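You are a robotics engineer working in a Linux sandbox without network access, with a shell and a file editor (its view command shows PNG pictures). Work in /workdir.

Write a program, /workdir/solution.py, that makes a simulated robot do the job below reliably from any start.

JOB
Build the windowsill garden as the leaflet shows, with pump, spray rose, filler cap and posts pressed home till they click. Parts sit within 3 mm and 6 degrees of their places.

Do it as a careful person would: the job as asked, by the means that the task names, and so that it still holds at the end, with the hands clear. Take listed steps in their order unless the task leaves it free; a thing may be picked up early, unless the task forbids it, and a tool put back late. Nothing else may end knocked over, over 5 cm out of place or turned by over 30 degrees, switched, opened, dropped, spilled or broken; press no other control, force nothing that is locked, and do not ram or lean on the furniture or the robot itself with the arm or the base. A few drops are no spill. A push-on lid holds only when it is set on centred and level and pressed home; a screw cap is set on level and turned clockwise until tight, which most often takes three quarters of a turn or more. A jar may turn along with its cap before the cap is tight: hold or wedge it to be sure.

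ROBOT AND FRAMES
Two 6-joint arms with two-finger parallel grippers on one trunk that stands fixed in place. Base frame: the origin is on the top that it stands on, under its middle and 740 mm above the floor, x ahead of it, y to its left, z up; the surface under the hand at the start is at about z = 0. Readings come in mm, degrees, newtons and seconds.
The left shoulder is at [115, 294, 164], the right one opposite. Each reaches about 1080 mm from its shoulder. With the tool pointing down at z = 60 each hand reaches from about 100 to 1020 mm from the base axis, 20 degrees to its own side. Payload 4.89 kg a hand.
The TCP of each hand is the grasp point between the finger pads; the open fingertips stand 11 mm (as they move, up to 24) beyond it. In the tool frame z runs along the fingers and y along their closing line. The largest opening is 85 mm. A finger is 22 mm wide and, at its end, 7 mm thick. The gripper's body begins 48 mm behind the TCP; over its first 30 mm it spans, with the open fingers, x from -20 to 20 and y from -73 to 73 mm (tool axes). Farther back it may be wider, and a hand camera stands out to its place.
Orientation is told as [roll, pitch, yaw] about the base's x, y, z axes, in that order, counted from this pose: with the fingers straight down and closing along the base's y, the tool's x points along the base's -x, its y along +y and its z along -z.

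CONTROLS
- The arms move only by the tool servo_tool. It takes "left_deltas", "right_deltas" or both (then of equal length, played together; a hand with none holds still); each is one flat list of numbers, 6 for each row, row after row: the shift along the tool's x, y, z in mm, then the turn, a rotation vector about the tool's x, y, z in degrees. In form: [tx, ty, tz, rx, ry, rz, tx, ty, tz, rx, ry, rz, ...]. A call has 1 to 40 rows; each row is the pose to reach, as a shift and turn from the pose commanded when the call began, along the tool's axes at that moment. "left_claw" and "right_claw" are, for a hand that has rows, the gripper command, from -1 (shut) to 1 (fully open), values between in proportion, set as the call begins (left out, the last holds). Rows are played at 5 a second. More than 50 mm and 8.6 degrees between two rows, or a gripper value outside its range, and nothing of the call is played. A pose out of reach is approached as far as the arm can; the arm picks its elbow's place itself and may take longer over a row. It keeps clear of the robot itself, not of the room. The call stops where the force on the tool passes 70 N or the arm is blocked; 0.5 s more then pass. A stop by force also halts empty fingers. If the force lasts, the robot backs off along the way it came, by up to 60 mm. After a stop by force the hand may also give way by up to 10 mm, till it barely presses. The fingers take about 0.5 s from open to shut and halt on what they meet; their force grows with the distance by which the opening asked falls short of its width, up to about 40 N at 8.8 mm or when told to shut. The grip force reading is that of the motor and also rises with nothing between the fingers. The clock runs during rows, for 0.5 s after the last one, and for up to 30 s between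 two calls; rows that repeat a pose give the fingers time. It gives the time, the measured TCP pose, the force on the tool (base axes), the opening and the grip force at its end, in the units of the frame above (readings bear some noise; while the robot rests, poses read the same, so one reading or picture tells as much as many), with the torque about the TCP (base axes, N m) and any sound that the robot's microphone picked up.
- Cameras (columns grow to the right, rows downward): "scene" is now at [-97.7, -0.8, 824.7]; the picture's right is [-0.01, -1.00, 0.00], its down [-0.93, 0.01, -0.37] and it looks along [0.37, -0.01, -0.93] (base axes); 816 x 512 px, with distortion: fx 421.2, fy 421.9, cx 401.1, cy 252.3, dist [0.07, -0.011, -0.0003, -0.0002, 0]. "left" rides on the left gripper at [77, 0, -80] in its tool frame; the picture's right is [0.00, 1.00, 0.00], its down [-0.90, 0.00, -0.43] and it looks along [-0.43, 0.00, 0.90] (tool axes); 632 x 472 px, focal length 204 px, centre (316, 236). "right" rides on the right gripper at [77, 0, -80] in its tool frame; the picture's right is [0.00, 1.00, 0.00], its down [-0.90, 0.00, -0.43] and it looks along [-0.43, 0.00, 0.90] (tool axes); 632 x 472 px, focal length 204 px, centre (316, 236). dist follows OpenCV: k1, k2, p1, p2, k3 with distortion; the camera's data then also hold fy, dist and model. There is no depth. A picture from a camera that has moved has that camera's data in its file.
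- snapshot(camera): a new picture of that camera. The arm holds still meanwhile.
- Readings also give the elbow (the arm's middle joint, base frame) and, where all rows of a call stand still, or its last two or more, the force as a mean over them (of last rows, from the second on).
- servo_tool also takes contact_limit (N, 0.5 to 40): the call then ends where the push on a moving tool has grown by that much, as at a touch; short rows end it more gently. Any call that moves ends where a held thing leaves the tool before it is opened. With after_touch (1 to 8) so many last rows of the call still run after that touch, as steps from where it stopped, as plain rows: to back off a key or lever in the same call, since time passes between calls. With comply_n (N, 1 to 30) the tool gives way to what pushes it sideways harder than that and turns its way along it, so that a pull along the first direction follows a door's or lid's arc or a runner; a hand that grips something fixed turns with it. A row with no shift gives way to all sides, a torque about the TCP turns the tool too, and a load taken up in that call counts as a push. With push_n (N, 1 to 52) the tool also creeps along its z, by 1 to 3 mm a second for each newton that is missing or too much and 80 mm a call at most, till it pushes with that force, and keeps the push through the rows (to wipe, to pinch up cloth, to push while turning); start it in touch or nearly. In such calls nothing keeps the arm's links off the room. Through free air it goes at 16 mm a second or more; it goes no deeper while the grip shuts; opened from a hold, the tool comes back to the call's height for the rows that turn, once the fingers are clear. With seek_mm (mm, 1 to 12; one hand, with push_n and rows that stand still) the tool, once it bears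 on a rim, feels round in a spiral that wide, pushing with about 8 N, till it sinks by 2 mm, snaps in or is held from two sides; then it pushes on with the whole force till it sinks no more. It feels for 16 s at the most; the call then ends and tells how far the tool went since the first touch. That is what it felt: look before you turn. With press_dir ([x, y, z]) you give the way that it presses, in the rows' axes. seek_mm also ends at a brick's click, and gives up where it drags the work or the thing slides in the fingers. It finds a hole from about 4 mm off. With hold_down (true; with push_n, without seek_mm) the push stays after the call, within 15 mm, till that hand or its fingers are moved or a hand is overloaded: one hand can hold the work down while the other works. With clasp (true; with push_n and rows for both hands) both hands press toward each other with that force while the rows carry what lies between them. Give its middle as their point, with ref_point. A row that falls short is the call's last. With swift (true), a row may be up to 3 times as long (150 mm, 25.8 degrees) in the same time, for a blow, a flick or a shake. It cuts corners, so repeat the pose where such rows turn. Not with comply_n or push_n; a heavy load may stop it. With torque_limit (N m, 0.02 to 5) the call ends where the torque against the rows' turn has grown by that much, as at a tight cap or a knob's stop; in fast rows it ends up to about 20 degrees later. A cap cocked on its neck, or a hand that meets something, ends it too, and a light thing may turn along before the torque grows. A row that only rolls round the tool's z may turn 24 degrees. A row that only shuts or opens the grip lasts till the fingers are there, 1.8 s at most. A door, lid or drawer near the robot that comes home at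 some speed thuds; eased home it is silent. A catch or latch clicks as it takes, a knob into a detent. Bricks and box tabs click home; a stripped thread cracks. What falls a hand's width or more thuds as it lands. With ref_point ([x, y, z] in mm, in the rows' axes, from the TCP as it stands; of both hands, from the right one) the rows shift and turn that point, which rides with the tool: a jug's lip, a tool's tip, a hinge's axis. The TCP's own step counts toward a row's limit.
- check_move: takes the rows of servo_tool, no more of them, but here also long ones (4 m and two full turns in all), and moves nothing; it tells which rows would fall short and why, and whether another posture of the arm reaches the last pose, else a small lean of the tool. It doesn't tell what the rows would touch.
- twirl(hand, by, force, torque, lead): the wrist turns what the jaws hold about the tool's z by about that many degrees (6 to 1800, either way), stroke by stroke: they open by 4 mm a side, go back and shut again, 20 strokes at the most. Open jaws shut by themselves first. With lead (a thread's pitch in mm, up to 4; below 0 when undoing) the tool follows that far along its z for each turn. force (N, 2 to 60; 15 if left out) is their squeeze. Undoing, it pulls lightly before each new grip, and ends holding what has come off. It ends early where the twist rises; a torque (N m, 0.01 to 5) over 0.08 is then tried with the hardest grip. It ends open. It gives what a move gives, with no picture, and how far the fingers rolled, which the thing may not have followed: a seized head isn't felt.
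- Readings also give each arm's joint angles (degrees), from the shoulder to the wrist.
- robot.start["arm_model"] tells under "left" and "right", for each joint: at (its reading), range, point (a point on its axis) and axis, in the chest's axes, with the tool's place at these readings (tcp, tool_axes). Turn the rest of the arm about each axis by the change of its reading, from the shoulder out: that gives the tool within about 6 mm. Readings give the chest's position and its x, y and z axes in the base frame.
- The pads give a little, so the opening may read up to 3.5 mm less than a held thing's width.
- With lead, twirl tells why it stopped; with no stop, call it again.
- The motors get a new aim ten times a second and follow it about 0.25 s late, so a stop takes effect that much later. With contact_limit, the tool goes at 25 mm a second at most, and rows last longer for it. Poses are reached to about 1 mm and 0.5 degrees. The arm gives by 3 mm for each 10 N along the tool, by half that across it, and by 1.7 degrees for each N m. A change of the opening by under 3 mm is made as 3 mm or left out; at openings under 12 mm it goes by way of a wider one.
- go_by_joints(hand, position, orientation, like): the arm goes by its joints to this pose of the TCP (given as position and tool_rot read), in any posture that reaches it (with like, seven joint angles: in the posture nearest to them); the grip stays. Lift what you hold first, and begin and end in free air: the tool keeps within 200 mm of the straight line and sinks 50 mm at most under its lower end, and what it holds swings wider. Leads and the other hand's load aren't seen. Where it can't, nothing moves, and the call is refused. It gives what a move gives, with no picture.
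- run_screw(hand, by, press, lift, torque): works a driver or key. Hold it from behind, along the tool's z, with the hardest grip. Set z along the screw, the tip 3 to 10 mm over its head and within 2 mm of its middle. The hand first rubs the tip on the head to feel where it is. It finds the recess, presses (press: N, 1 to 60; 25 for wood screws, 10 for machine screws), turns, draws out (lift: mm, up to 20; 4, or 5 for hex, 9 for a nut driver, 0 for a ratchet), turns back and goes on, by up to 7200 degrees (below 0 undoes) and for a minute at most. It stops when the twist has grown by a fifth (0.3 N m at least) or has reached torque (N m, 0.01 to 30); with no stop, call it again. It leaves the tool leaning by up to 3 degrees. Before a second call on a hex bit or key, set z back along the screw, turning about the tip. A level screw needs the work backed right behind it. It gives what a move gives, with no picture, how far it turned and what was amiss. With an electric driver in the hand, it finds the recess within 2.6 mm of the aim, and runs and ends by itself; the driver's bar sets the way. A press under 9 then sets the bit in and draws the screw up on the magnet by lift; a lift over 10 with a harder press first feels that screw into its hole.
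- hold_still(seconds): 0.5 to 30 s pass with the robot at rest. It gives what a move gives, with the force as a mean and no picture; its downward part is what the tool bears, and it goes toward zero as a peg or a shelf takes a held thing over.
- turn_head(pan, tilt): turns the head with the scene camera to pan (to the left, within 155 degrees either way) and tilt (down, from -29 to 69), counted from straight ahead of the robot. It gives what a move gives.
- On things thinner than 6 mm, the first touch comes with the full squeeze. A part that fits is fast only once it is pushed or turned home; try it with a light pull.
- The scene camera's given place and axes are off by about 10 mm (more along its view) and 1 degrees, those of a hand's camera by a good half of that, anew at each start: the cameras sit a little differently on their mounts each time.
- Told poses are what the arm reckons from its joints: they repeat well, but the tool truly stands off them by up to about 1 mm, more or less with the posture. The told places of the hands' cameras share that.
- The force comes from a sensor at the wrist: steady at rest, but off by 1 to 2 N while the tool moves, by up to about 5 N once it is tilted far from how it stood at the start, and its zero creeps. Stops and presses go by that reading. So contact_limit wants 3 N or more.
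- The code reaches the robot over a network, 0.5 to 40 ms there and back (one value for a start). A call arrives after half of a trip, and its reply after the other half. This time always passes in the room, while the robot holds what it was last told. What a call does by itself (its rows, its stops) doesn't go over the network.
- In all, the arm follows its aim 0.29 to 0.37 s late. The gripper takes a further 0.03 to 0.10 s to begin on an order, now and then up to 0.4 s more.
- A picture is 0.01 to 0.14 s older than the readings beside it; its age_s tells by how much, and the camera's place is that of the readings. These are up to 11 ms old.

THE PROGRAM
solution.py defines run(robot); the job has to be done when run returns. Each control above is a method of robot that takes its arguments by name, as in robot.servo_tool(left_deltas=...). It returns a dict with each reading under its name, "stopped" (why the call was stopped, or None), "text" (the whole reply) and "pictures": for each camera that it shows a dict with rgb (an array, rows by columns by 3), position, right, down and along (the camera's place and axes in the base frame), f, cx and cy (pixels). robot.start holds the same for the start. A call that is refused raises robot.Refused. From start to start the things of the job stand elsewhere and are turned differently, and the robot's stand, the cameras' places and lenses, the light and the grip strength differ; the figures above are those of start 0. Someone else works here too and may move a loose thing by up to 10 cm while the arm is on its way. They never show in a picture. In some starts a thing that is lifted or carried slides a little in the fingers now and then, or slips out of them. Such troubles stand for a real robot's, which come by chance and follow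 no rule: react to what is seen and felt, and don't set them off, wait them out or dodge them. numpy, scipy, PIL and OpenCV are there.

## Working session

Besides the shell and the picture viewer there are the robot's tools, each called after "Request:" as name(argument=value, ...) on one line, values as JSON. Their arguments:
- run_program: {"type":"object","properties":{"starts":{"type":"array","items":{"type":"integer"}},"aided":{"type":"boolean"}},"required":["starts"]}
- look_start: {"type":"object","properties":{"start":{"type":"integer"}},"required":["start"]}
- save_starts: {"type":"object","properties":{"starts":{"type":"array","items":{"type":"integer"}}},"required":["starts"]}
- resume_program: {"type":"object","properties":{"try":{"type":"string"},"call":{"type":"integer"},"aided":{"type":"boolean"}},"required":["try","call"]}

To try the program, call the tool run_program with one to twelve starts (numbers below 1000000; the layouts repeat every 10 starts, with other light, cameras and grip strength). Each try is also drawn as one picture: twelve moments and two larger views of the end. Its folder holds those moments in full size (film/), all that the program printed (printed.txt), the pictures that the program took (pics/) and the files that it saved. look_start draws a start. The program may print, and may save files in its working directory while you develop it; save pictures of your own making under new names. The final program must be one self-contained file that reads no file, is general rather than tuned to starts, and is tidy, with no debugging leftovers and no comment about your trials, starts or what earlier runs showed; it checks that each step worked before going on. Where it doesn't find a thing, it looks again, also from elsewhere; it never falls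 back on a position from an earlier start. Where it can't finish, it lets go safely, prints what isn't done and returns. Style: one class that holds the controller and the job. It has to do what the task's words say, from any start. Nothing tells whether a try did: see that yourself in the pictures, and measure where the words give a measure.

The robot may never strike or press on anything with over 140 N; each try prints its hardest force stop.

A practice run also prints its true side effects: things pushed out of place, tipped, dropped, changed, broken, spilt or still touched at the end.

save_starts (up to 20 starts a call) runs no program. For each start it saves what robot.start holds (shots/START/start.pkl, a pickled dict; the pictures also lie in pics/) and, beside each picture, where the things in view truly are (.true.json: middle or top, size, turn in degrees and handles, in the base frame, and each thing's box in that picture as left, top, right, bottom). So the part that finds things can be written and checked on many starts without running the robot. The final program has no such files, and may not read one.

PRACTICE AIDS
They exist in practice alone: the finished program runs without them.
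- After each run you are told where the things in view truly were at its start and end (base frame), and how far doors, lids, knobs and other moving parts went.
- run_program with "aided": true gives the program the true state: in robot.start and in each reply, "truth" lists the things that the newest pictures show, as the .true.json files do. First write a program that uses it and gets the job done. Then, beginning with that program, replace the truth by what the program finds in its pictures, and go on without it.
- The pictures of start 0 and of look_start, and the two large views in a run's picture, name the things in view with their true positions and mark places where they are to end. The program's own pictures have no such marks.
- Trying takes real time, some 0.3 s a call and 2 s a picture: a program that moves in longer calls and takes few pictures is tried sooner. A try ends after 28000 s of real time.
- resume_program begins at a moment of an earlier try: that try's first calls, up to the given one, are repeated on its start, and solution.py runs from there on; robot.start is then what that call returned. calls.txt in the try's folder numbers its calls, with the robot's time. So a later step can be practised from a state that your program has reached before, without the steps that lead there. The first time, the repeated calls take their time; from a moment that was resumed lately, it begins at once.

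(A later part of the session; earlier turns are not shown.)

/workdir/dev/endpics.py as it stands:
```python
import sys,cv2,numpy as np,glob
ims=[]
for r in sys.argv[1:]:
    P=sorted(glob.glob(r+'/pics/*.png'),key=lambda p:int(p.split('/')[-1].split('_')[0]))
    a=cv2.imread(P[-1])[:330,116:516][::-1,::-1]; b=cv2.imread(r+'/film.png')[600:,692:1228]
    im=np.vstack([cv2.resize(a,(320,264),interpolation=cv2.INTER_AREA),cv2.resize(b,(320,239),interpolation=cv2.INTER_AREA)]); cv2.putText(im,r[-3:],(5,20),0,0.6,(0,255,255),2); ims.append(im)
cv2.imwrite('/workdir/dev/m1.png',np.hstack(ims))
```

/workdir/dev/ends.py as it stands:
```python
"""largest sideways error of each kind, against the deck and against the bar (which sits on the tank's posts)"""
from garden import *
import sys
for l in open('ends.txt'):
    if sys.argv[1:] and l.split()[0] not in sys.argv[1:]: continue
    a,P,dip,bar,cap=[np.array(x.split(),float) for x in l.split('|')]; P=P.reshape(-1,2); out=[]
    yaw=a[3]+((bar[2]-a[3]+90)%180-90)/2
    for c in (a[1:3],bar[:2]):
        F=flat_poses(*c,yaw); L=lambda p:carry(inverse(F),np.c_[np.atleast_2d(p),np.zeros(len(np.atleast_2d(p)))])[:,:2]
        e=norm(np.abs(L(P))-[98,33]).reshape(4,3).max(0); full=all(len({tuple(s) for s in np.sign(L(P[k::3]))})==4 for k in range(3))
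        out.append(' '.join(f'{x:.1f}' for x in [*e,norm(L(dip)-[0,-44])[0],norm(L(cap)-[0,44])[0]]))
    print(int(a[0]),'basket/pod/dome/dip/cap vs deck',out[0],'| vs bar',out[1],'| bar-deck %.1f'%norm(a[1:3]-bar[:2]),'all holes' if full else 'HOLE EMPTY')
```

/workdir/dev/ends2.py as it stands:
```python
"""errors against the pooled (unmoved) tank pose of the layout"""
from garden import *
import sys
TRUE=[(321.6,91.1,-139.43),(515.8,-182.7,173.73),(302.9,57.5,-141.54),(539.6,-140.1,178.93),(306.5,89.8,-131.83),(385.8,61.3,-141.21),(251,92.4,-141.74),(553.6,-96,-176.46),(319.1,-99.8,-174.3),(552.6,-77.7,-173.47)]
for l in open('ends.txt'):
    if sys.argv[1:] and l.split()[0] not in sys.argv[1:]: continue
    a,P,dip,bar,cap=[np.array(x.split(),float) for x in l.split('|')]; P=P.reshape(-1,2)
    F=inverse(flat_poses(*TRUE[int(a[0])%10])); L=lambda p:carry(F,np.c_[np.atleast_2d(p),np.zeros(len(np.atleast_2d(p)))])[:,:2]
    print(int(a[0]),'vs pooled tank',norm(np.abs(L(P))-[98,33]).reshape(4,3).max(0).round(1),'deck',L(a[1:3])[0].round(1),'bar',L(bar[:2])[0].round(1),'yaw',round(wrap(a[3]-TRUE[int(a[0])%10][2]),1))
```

Request:
run_program(starts=[180,182,184,186,188], aided=false)

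```text
start 180: the program ran to its end; ended at 1280 s after 785 calls; force stops 0; side effects: none; picture: runs/040_start180/film.png
truly, at the start (base frame, mm): planting deck middle [363.0, -182.0, 16.0], turned -127.0 degrees; slotted basket middle [300.0, 443.0, 23.0], turned -37.0 degrees; cress pod middle [511.0, 323.0, 32.0], turned 44.0 degrees; slotted basket middle [568.0, 579.0, 23.0], turned 11.0 degrees; cress pod middle [404.0, 333.0, 32.0], turned -10.0 degrees; growing dome middle [79.0, 174.0, 22.0], turned 120.0 degrees; slotted basket middle [589.0, 418.0, 23.0], turned 68.0 degrees; cress pod middle [178.0, 261.0, 32.0], turned 117.0 degrees; growing dome middle [72.0, 59.0, 22.0], turned -138.0 degrees; slotted basket middle [619.0, 327.0, 23.0], turned -3.0 degrees; cress pod middle [508.0, 205.0, 32.0], turned -52.0 degrees; growing dome middle [183.0, -126.0, 22.0], turned 21.0 degrees; dipstick middle [300.0, 268.0, 35.0], turned 13.0 degrees; lamp bar middle [-76.0, -142.0, 8.0], turned -48.0 degrees; small pump middle [484.0, 41.0, 16.0], turned -137.0 degrees; spray rose middle [453.0, 254.0, 13.0], turned 121.0 degrees
truly, at the end (base frame, mm): planting deck middle [322.0, 91.0, 77.0], turned -139.0 degrees; slotted basket middle [270.0, 2.0, 62.0], turned -85.0 degrees; cress pod middle [375.0, 180.0, 74.0], turned 25.0 degrees; growing dome middle [269.0, 3.0, 95.0], turned 74.0 degrees; slotted basket middle [374.0, 180.0, 62.0], turned -38.0 degrees; cress pod middle [226.0, 51.0, 74.0], turned -74.0 degrees; growing dome middle [227.0, 52.0, 95.0], turned 146.0 degrees; slotted basket middle [226.0, 52.0, 62.0], turned 7.0 degrees; cress pod middle [270.0, 1.0, 74.0], turned 53.0 degrees; growing dome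 middle [418.0, 130.0, 95.0], turned -53.0 degrees; slotted basket middle [418.0, 130.0, 62.0], turned 22.0 degrees; cress pod middle [418.0, 129.0, 74.0], turned -86.0 degrees; growing dome middle [375.0, 181.0, 95.0], turned -12.0 degrees; dipstick middle [293.0, 124.0, 53.0], turned 9.0 degrees; lamp bar middle [322.0, 91.0, 180.0], turned -139.0 degrees; filler cap middle [351.0, 58.0, 83.0], turned 82.0 degrees
The garden is built.

start 182: the program ran to its end; ended at 1344 s after 828 calls; force stops 0; side effects: none; picture: runs/040_start182/film.png
truly, at the start (base frame, mm): planting deck middle [435.0, -94.0, 16.0], turned -139.0 degrees; slotted basket middle [265.0, 351.0, 23.0], turned 19.0 degrees; cress pod middle [470.0, 204.0, 32.0], turned -8.0 degrees; growing dome middle [108.0, 206.0, 22.0], turned 66.0 degrees; slotted basket middle [195.0, 271.0, 23.0], turned -10.0 degrees; cress pod middle [530.0, 255.0, 32.0], turned -16.0 degrees; growing dome middle [-121.0, -148.0, 22.0], turned 133.0 degrees; slotted basket middle [365.0, 282.0, 23.0], turned -35.0 degrees; cress pod middle [557.0, 180.0, 32.0], turned -124.0 degrees; growing dome middle [225.0, 161.0, 22.0], turned -66.0 degrees; slotted basket middle [469.0, 366.0, 23.0], turned 145.0 degrees; cress pod middle [562.0, 331.0, 32.0], turned 41.0 degrees; growing dome middle [193.0, -201.0, 22.0], turned 150.0 degrees; dipstick middle [141.0, 125.0, 35.0], turned 142.0 degrees; lamp bar middle [-7.0, -181.0, 8.0], turned -51.0 degrees; spray rose middle [519.0, 544.0, 13.0], turned 177.0 degrees
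truly, at the end (base frame, mm): planting deck middle [302.0, 58.0, 77.0], turned -141.0 degrees; slotted basket middle [204.0, 22.0, 62.0], turned -92.0 degrees; cress pod middle [359.0, 145.0, 74.0], turned 0.0 degrees; growing dome middle [204.0, 22.0, 95.0], turned 75.0 degrees; slotted basket middle [245.0, -29.0, 62.0], turned -47.0 degrees; cress pod middle [398.0, 93.0, 74.0], turned -67.0 degrees; growing dome middle [245.0, -30.0, 95.0], turned -175.0 degrees; slotted basket middle [399.0, 93.0, 62.0], turned -26.0 degrees; cress pod middle [246.0, -29.0, 74.0], turned -160.0 degrees; growing dome middle [359.0, 145.0, 95.0], turned -43.0 degrees; slotted basket middle [358.0, 145.0, 62.0], turned 108.0 degrees; cress pod middle [204.0, 23.0, 74.0], turned -11.0 degrees; growing dome middle [398.0, 94.0, 95.0], turned -141.0 degrees; dipstick middle [275.0, 93.0, 53.0], turned 165.0 degrees; lamp bar middle [301.0, 57.0, 180.0], turned 38.0 degrees; filler cap middle [329.0, 23.0, 83.0], turned 121.0 degrees
The garden is built.

start 184: the program ran to its end; ended at 1585 s after 932 calls; force stops 0; side effects: none; picture: runs/040_start184/film.png
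truly, at the start (base frame, mm): planting deck middle [406.0, -96.0, 16.0], turned -121.0 degrees; slotted basket middle [271.0, 243.0, 23.0], turned 84.0 degrees; cress pod middle [424.0, 397.0, 32.0], turned 178.0 degrees; growing dome middle [211.0, -190.0, 22.0], turned -147.0 degrees; slotted basket middle [445.0, 606.0, 23.0], turned -77.0 degrees; cress pod middle [559.0, 432.0, 32.0], turned 21.0 degrees; growing dome middle [-46.0, -319.0, 22.0], turned 163.0 degrees; slotted basket middle [379.0, 341.0, 23.0], turned 37.0 degrees; cress pod middle [234.0, 328.0, 32.0], turned 95.0 degrees; growing dome middle [160.0, 210.0, 22.0], turned 126.0 degrees; slotted basket middle [660.0, 501.0, 23.0], turned -52.0 degrees; cress pod middle [345.0, 465.0, 32.0], turned -3.0 degrees; growing dome middle [105.0, 111.0, 22.0], turned -61.0 degrees; dipstick middle [16.0, 94.0, 35.0], turned -147.0 degrees; lamp bar middle [93.0, -299.0, 8.0], turned 140.0 degrees; small pump middle [626.0, 356.0, 16.0], turned 96.0 degrees
truly, at the end (base frame, mm): planting deck middle [307.0, 89.0, 77.0], turned -132.0 degrees; slotted basket middle [267.0, -6.0, 62.0], turned 86.0 degrees; cress pod middle [397.0, 139.0, 74.0], turned 136.0 degrees; growing dome middle [398.0, 139.0, 95.0], turned 112.0 degrees; slotted basket middle [347.0, 184.0, 62.0], turned -134.0 degrees; cress pod middle [348.0, 183.0, 74.0], turned -5.0 degrees; growing dome middle [267.0, -6.0, 95.0], turned -149.0 degrees; slotted basket middle [217.0, 38.0, 62.0], turned 25.0 degrees; cress pod middle [267.0, -5.0, 74.0], turned 54.0 degrees; growing dome middle [217.0, 38.0, 95.0], turned 129.0 degrees; slotted basket middle [397.0, 140.0, 62.0], turned -80.0 degrees; cress pod middle [218.0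, 38.0, 74.0], turned -75.0 degrees; growing dome middle [348.0, 184.0, 95.0], turned 2.0 degrees; dipstick middle [274.0, 118.0, 53.0], turned -99.0 degrees; lamp bar middle [307.0, 89.0, 180.0], turned 48.0 degrees; filler cap middle [340.0, 60.0, 83.0], turned 36.0 degrees
The bar has slipped out of the fingers.
The garden is built.

start 186: the program ran to its end; ended at 1604 s after 929 calls; force stops 0; side effects: none; picture: runs/040_start186/film.png
truly, at the start (base frame, mm): planting deck middle [364.0, -97.0, 16.0], turned -133.0 degrees; slotted basket middle [221.0, 259.0, 23.0], turned 8.0 degrees; cress pod middle [654.0, 361.0, 32.0], turned 14.0 degrees; growing dome middle [156.0, -158.0, 22.0], turned 60.0 degrees; slotted basket middle [292.0, 406.0, 23.0], turned -45.0 degrees; cress pod middle [494.0, 378.0, 32.0], turned 106.0 degrees; growing dome middle [-75.0, -62.0, 22.0], turned -40.0 degrees; slotted basket middle [430.0, 331.0, 23.0], turned 131.0 degrees; cress pod middle [517.0, 463.0, 32.0], turned -74.0 degrees; growing dome middle [-38.0, 94.0, 22.0], turned -19.0 degrees; slotted basket middle [575.0, 294.0, 23.0], turned -140.0 degrees; cress pod middle [479.0, 263.0, 32.0], turned -17.0 degrees; growing dome middle [98.0, -253.0, 22.0], turned 75.0 degrees; dipstick middle [118.0, 177.0, 35.0], turned -47.0 degrees; lamp bar middle [-176.0, -189.0, 8.0], turned -80.0 degrees; spray rose middle [561.0, 511.0, 13.0], turned 160.0 degrees
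truly, at the end (base frame, mm): planting deck middle [252.0, 92.0, 77.0], turned -142.0 degrees; slotted basket middle [195.0, 6.0, 62.0], turned -14.0 degrees; cress pod middle [308.0, 179.0, 74.0], turned -7.0 degrees; growing dome middle [308.0, 179.0, 95.0], turned 125.0 degrees; slotted basket middle [154.0, 57.0, 62.0], turned -66.0 degrees; cress pod middle [154.0, 58.0, 74.0], turned 39.0 degrees; growing dome middle [196.0, 6.0, 95.0], turned -30.0 degrees; slotted basket middle [350.0, 127.0, 62.0], turned 106.0 degrees; cress pod middle [350.0, 127.0, 74.0], turned -126.0 degrees; growing dome middle [350.0, 126.0, 95.0], turned 4.0 degrees; slotted basket middle [308.0, 179.0, 62.0], turned -165.0 degrees; cress pod middle [195.0, 7.0, 74.0], turned 147.0 degrees; growing dome middle [155.0, 57.0, 95.0], turned 128.0 degrees; dipstick middle [225.0, 127.0, 53.0], turned -7.0 degrees; lamp bar middle [250.0, 92.0, 180.0], turned -142.0 degrees; filler cap middle [279.0, 58.0, 83.0], turned 22.0 degrees
The pod has slipped out of the fingers.
The garden is built.

start 188: the program ran to its end; ended at 1737 s after 1025 calls; force stops 0; side effects: none; picture: runs/040_start188/film.png
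truly, at the start (base frame, mm): planting deck middle [335.0, -359.0, 16.0], turned 44.0 degrees; slotted basket middle [482.0, 30.0, 23.0], turned 104.0 degrees; cress pod middle [836.0, 87.0, 32.0], turned 58.0 degrees; growing dome middle [233.0, 164.0, 22.0], turned -88.0 degrees; slotted basket middle [711.0, 162.0, 23.0], turned -177.0 degrees; cress pod middle [749.0, -78.0, 32.0], turned 175.0 degrees; slotted basket middle [401.0, 151.0, 23.0], turned -120.0 degrees; cress pod middle [728.0, -4.0, 32.0], turned -31.0 degrees; growing dome middle [-201.0, -29.0, 22.0], turned 133.0 degrees; slotted basket middle [782.0, 214.0, 23.0], turned -1.0 degrees; cress pod middle [576.0, 43.0, 32.0], turned -171.0 degrees; growing dome middle [76.0, 76.0, 22.0], turned -95.0 degrees; dipstick middle [348.0, 65.0, 35.0], turned 2.0 degrees; lamp bar middle [-93.0, -121.0, 8.0], turned -84.0 degrees; small pump middle [685.0, -92.0, 16.0], turned -27.0 degrees; spray rose middle [668.0, 53.0, 13.0], turned -151.0 degrees
truly, at the end (base frame, mm): planting deck middle [319.0, -99.0, 77.0], turned -174.0 degrees; slotted basket middle [224.0, -141.0, 62.0], turned 94.0 degrees; cress pod middle [224.0, -141.0, 74.0], turned 3.0 degrees; growing dome middle [412.0, -55.0, 95.0], turned -96.0 degrees; slotted basket middle [420.0, -121.0, 62.0], turned 158.0 degrees; cress pod middle [219.0, -74.0, 74.0], turned -150.0 degrees; growing dome middle [224.0, -140.0, 95.0], turned 42.0 degrees; slotted basket middle [218.0, -75.0, 62.0], turned -171.0 degrees; cress pod middle [420.0, -121.0, 74.0], turned -102.0 degrees; growing dome middle [218.0, -76.0, 95.0], turned 63.0 degrees; slotted basket middle [413.0, -55.0, 62.0], turned -71.0 degrees; cress pod middle [413.0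, -55.0, 74.0], turned -165.0 degrees; growing dome middle [420.0, -121.0, 95.0], turned -59.0 degrees; dipstick middle [314.0, -54.0, 53.0], turned -23.0 degrees; lamp bar middle [319.0, -99.0, 180.0], turned -174.0 degrees; filler cap middle [323.0, -143.0, 83.0], turned -19.0 degrees
The pod has slipped out of the fingers.
The garden is built.
```

```bash
cd /workdir/dev; export OMP_NUM_THREADS=1; cat >> ends.txt <<'E'
180 322 91 -139 | 270 2 375 180 269 3 374 180 226 51 227 52 226 52 270 1 418 130 418 130 418 129 375 181 | 293 124 | 322 91 -139 | 351 58
182 302 58 -141 | 204 22 359 145 204 22 245 -29 398 93 245 -30 399 93 246 -29 359 145 358 145 204 23 398 94 | 275 93 | 301 57 38 | 329 23
184 307 89 -132 | 267 -6 397 139 398 139 347 184 348 183 267 -6 217 38 267 -5 217 38 397 140 218 38 348 184 | 274 118 | 307 89 48 | 340 60
186 252 92 -142 | 195 6 308 179 308 179 154 57 154 58 196 6 350 127 350 127 350 126 308 179 195 7 155 57 | 225 127 | 250 92 -142 | 279 58
188 319 -99 -174 | 224 -141 224 -141 412 -55 420 -121 219 -74 224 -140 218 -75 420 -121 218 -76 413 -55 413 -55 420 -121 | 314 -54 | 319 -99 -174 | 323 -143
E
python3 ends.py 180 182 184 186 188; python3 ends2.py 180 182 184 186 188; python3 endpics.py ../runs/039_* ../runs/040_*
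```

```text
180 basket/pod/dome/dip/cap vs deck 0.5 1.4 1.4 0.2 0.2 | vs bar 0.5 1.4 1.4 0.2 0.2 | bar-deck 0.0 all holes
182 basket/pod/dome/dip/cap vs deck 1.1 1.3 1.5 0.7 0.7 | vs bar 1.4 2.2 2.2 2.1 0.7 | bar-deck 1.4 all holes
184 basket/pod/dome/dip/cap vs deck 1.1 1.4 1.2 0.5 0.5 | vs bar 1.1 1.4 1.2 0.5 0.5 | bar-deck 0.0 all holes
186 basket/pod/dome/dip/cap vs deck 1.1 1.3 1.1 0.3 0.7 | vs bar 2.5 2.5 2.9 2.1 2.0 | bar-deck 2.0 all holes
188 basket/pod/dome/dip/cap vs deck 1.5 2.6 2.3 1.3 0.6 | vs bar 1.5 2.6 2.3 1.3 0.6 | bar-deck 0.0 all holes
180 vs pooled tank [1.4 1.9 1.4] deck [-0.2  0.3] bar [-0.2  0.3] yaw 0.4
182 vs pooled tank [1.7 2.2 2.6] deck [ 0.4 -1. ] bar [ 1.8 -0.8] yaw 0.5
184 vs pooled tank [1.5 2.  2.4] deck [0.3 0.9] bar [0.3 0.9] yaw -0.2
186 vs pooled tank [1.6 1.6 2. ] deck [-0.5  0.9] bar [ 1.  -0.3] yaw -0.3
188 vs pooled tank [2.3 2.8 2.6] deck [ 0.  -0.8] bar [ 0.  -0.8] yaw 0.3
```

View /workdir/dev/m1.png

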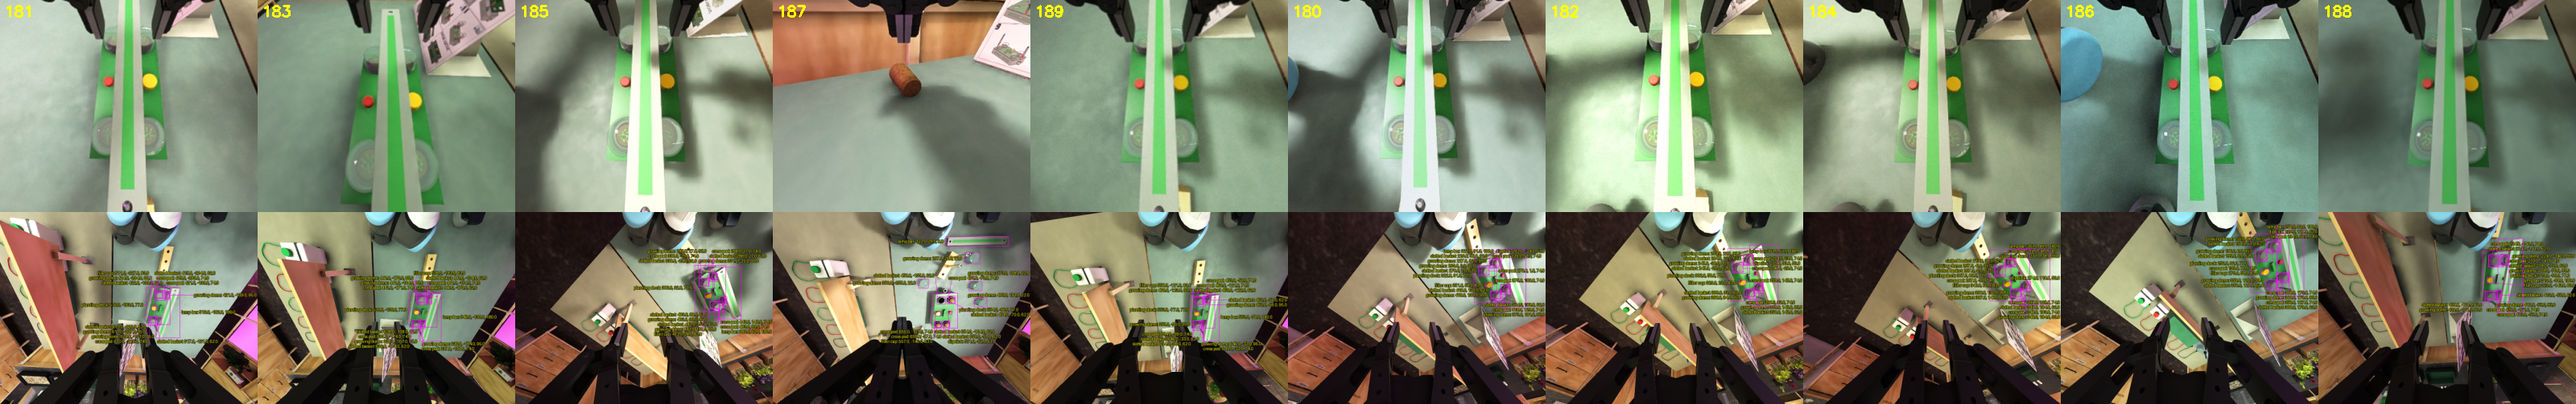

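```bash
cd /workdir; cmp solution.py runs/040_start180/solution.py && cmp solution.py runs/039_start181/solution.py && echo same; grep -n "^import\|^from\|^class\|^def run\|open(\|print(\|truth\|pickle" solution.py; grep -n -i -E "#.*(start [0-9]|trial|run [0-9]|debug|todo|earlier run)" solution.py; awk 'length>120' solution.py | wc -l; sed -n 1,14p solution.py; tail -5 solution.py
```

```text
same
5:from itertools import combinations, permutations, product
6:from types import SimpleNamespace
8:import cv2
9:import numpy as np
10:from scipy.optimize import least_squares
11:from scipy.spatial.transform import Rotation
367:class GardenBuilder:
2069:        print(f'The {thing.kind} has slipped out of the fingers.')
2142:        print('Not done: ' + ', '.join(step[0] for step in steps) if steps else 'The garden is built.')
2145:def run(robot):
0
"""Builds the windowsill garden with two arms, guided by the hand cameras and the wrist forces.

Lengths are in mm, angles in degrees, forces in N. A pose is a 4 x 4 matrix.
"""
from itertools import combinations, permutations, product
from types import SimpleNamespace

import cv2
import numpy as np
from scipy.optimize import least_squares
from scipy.spatial.transform import Rotation

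HANDS = ('left', 'right')
UP = np.array([0.0, 0.0, 1.0])
        print('Not done: ' + ', '.join(step[0] for step in steps) if steps else 'The garden is built.')


def run(robot):
    GardenBuilder(robot).build()
```

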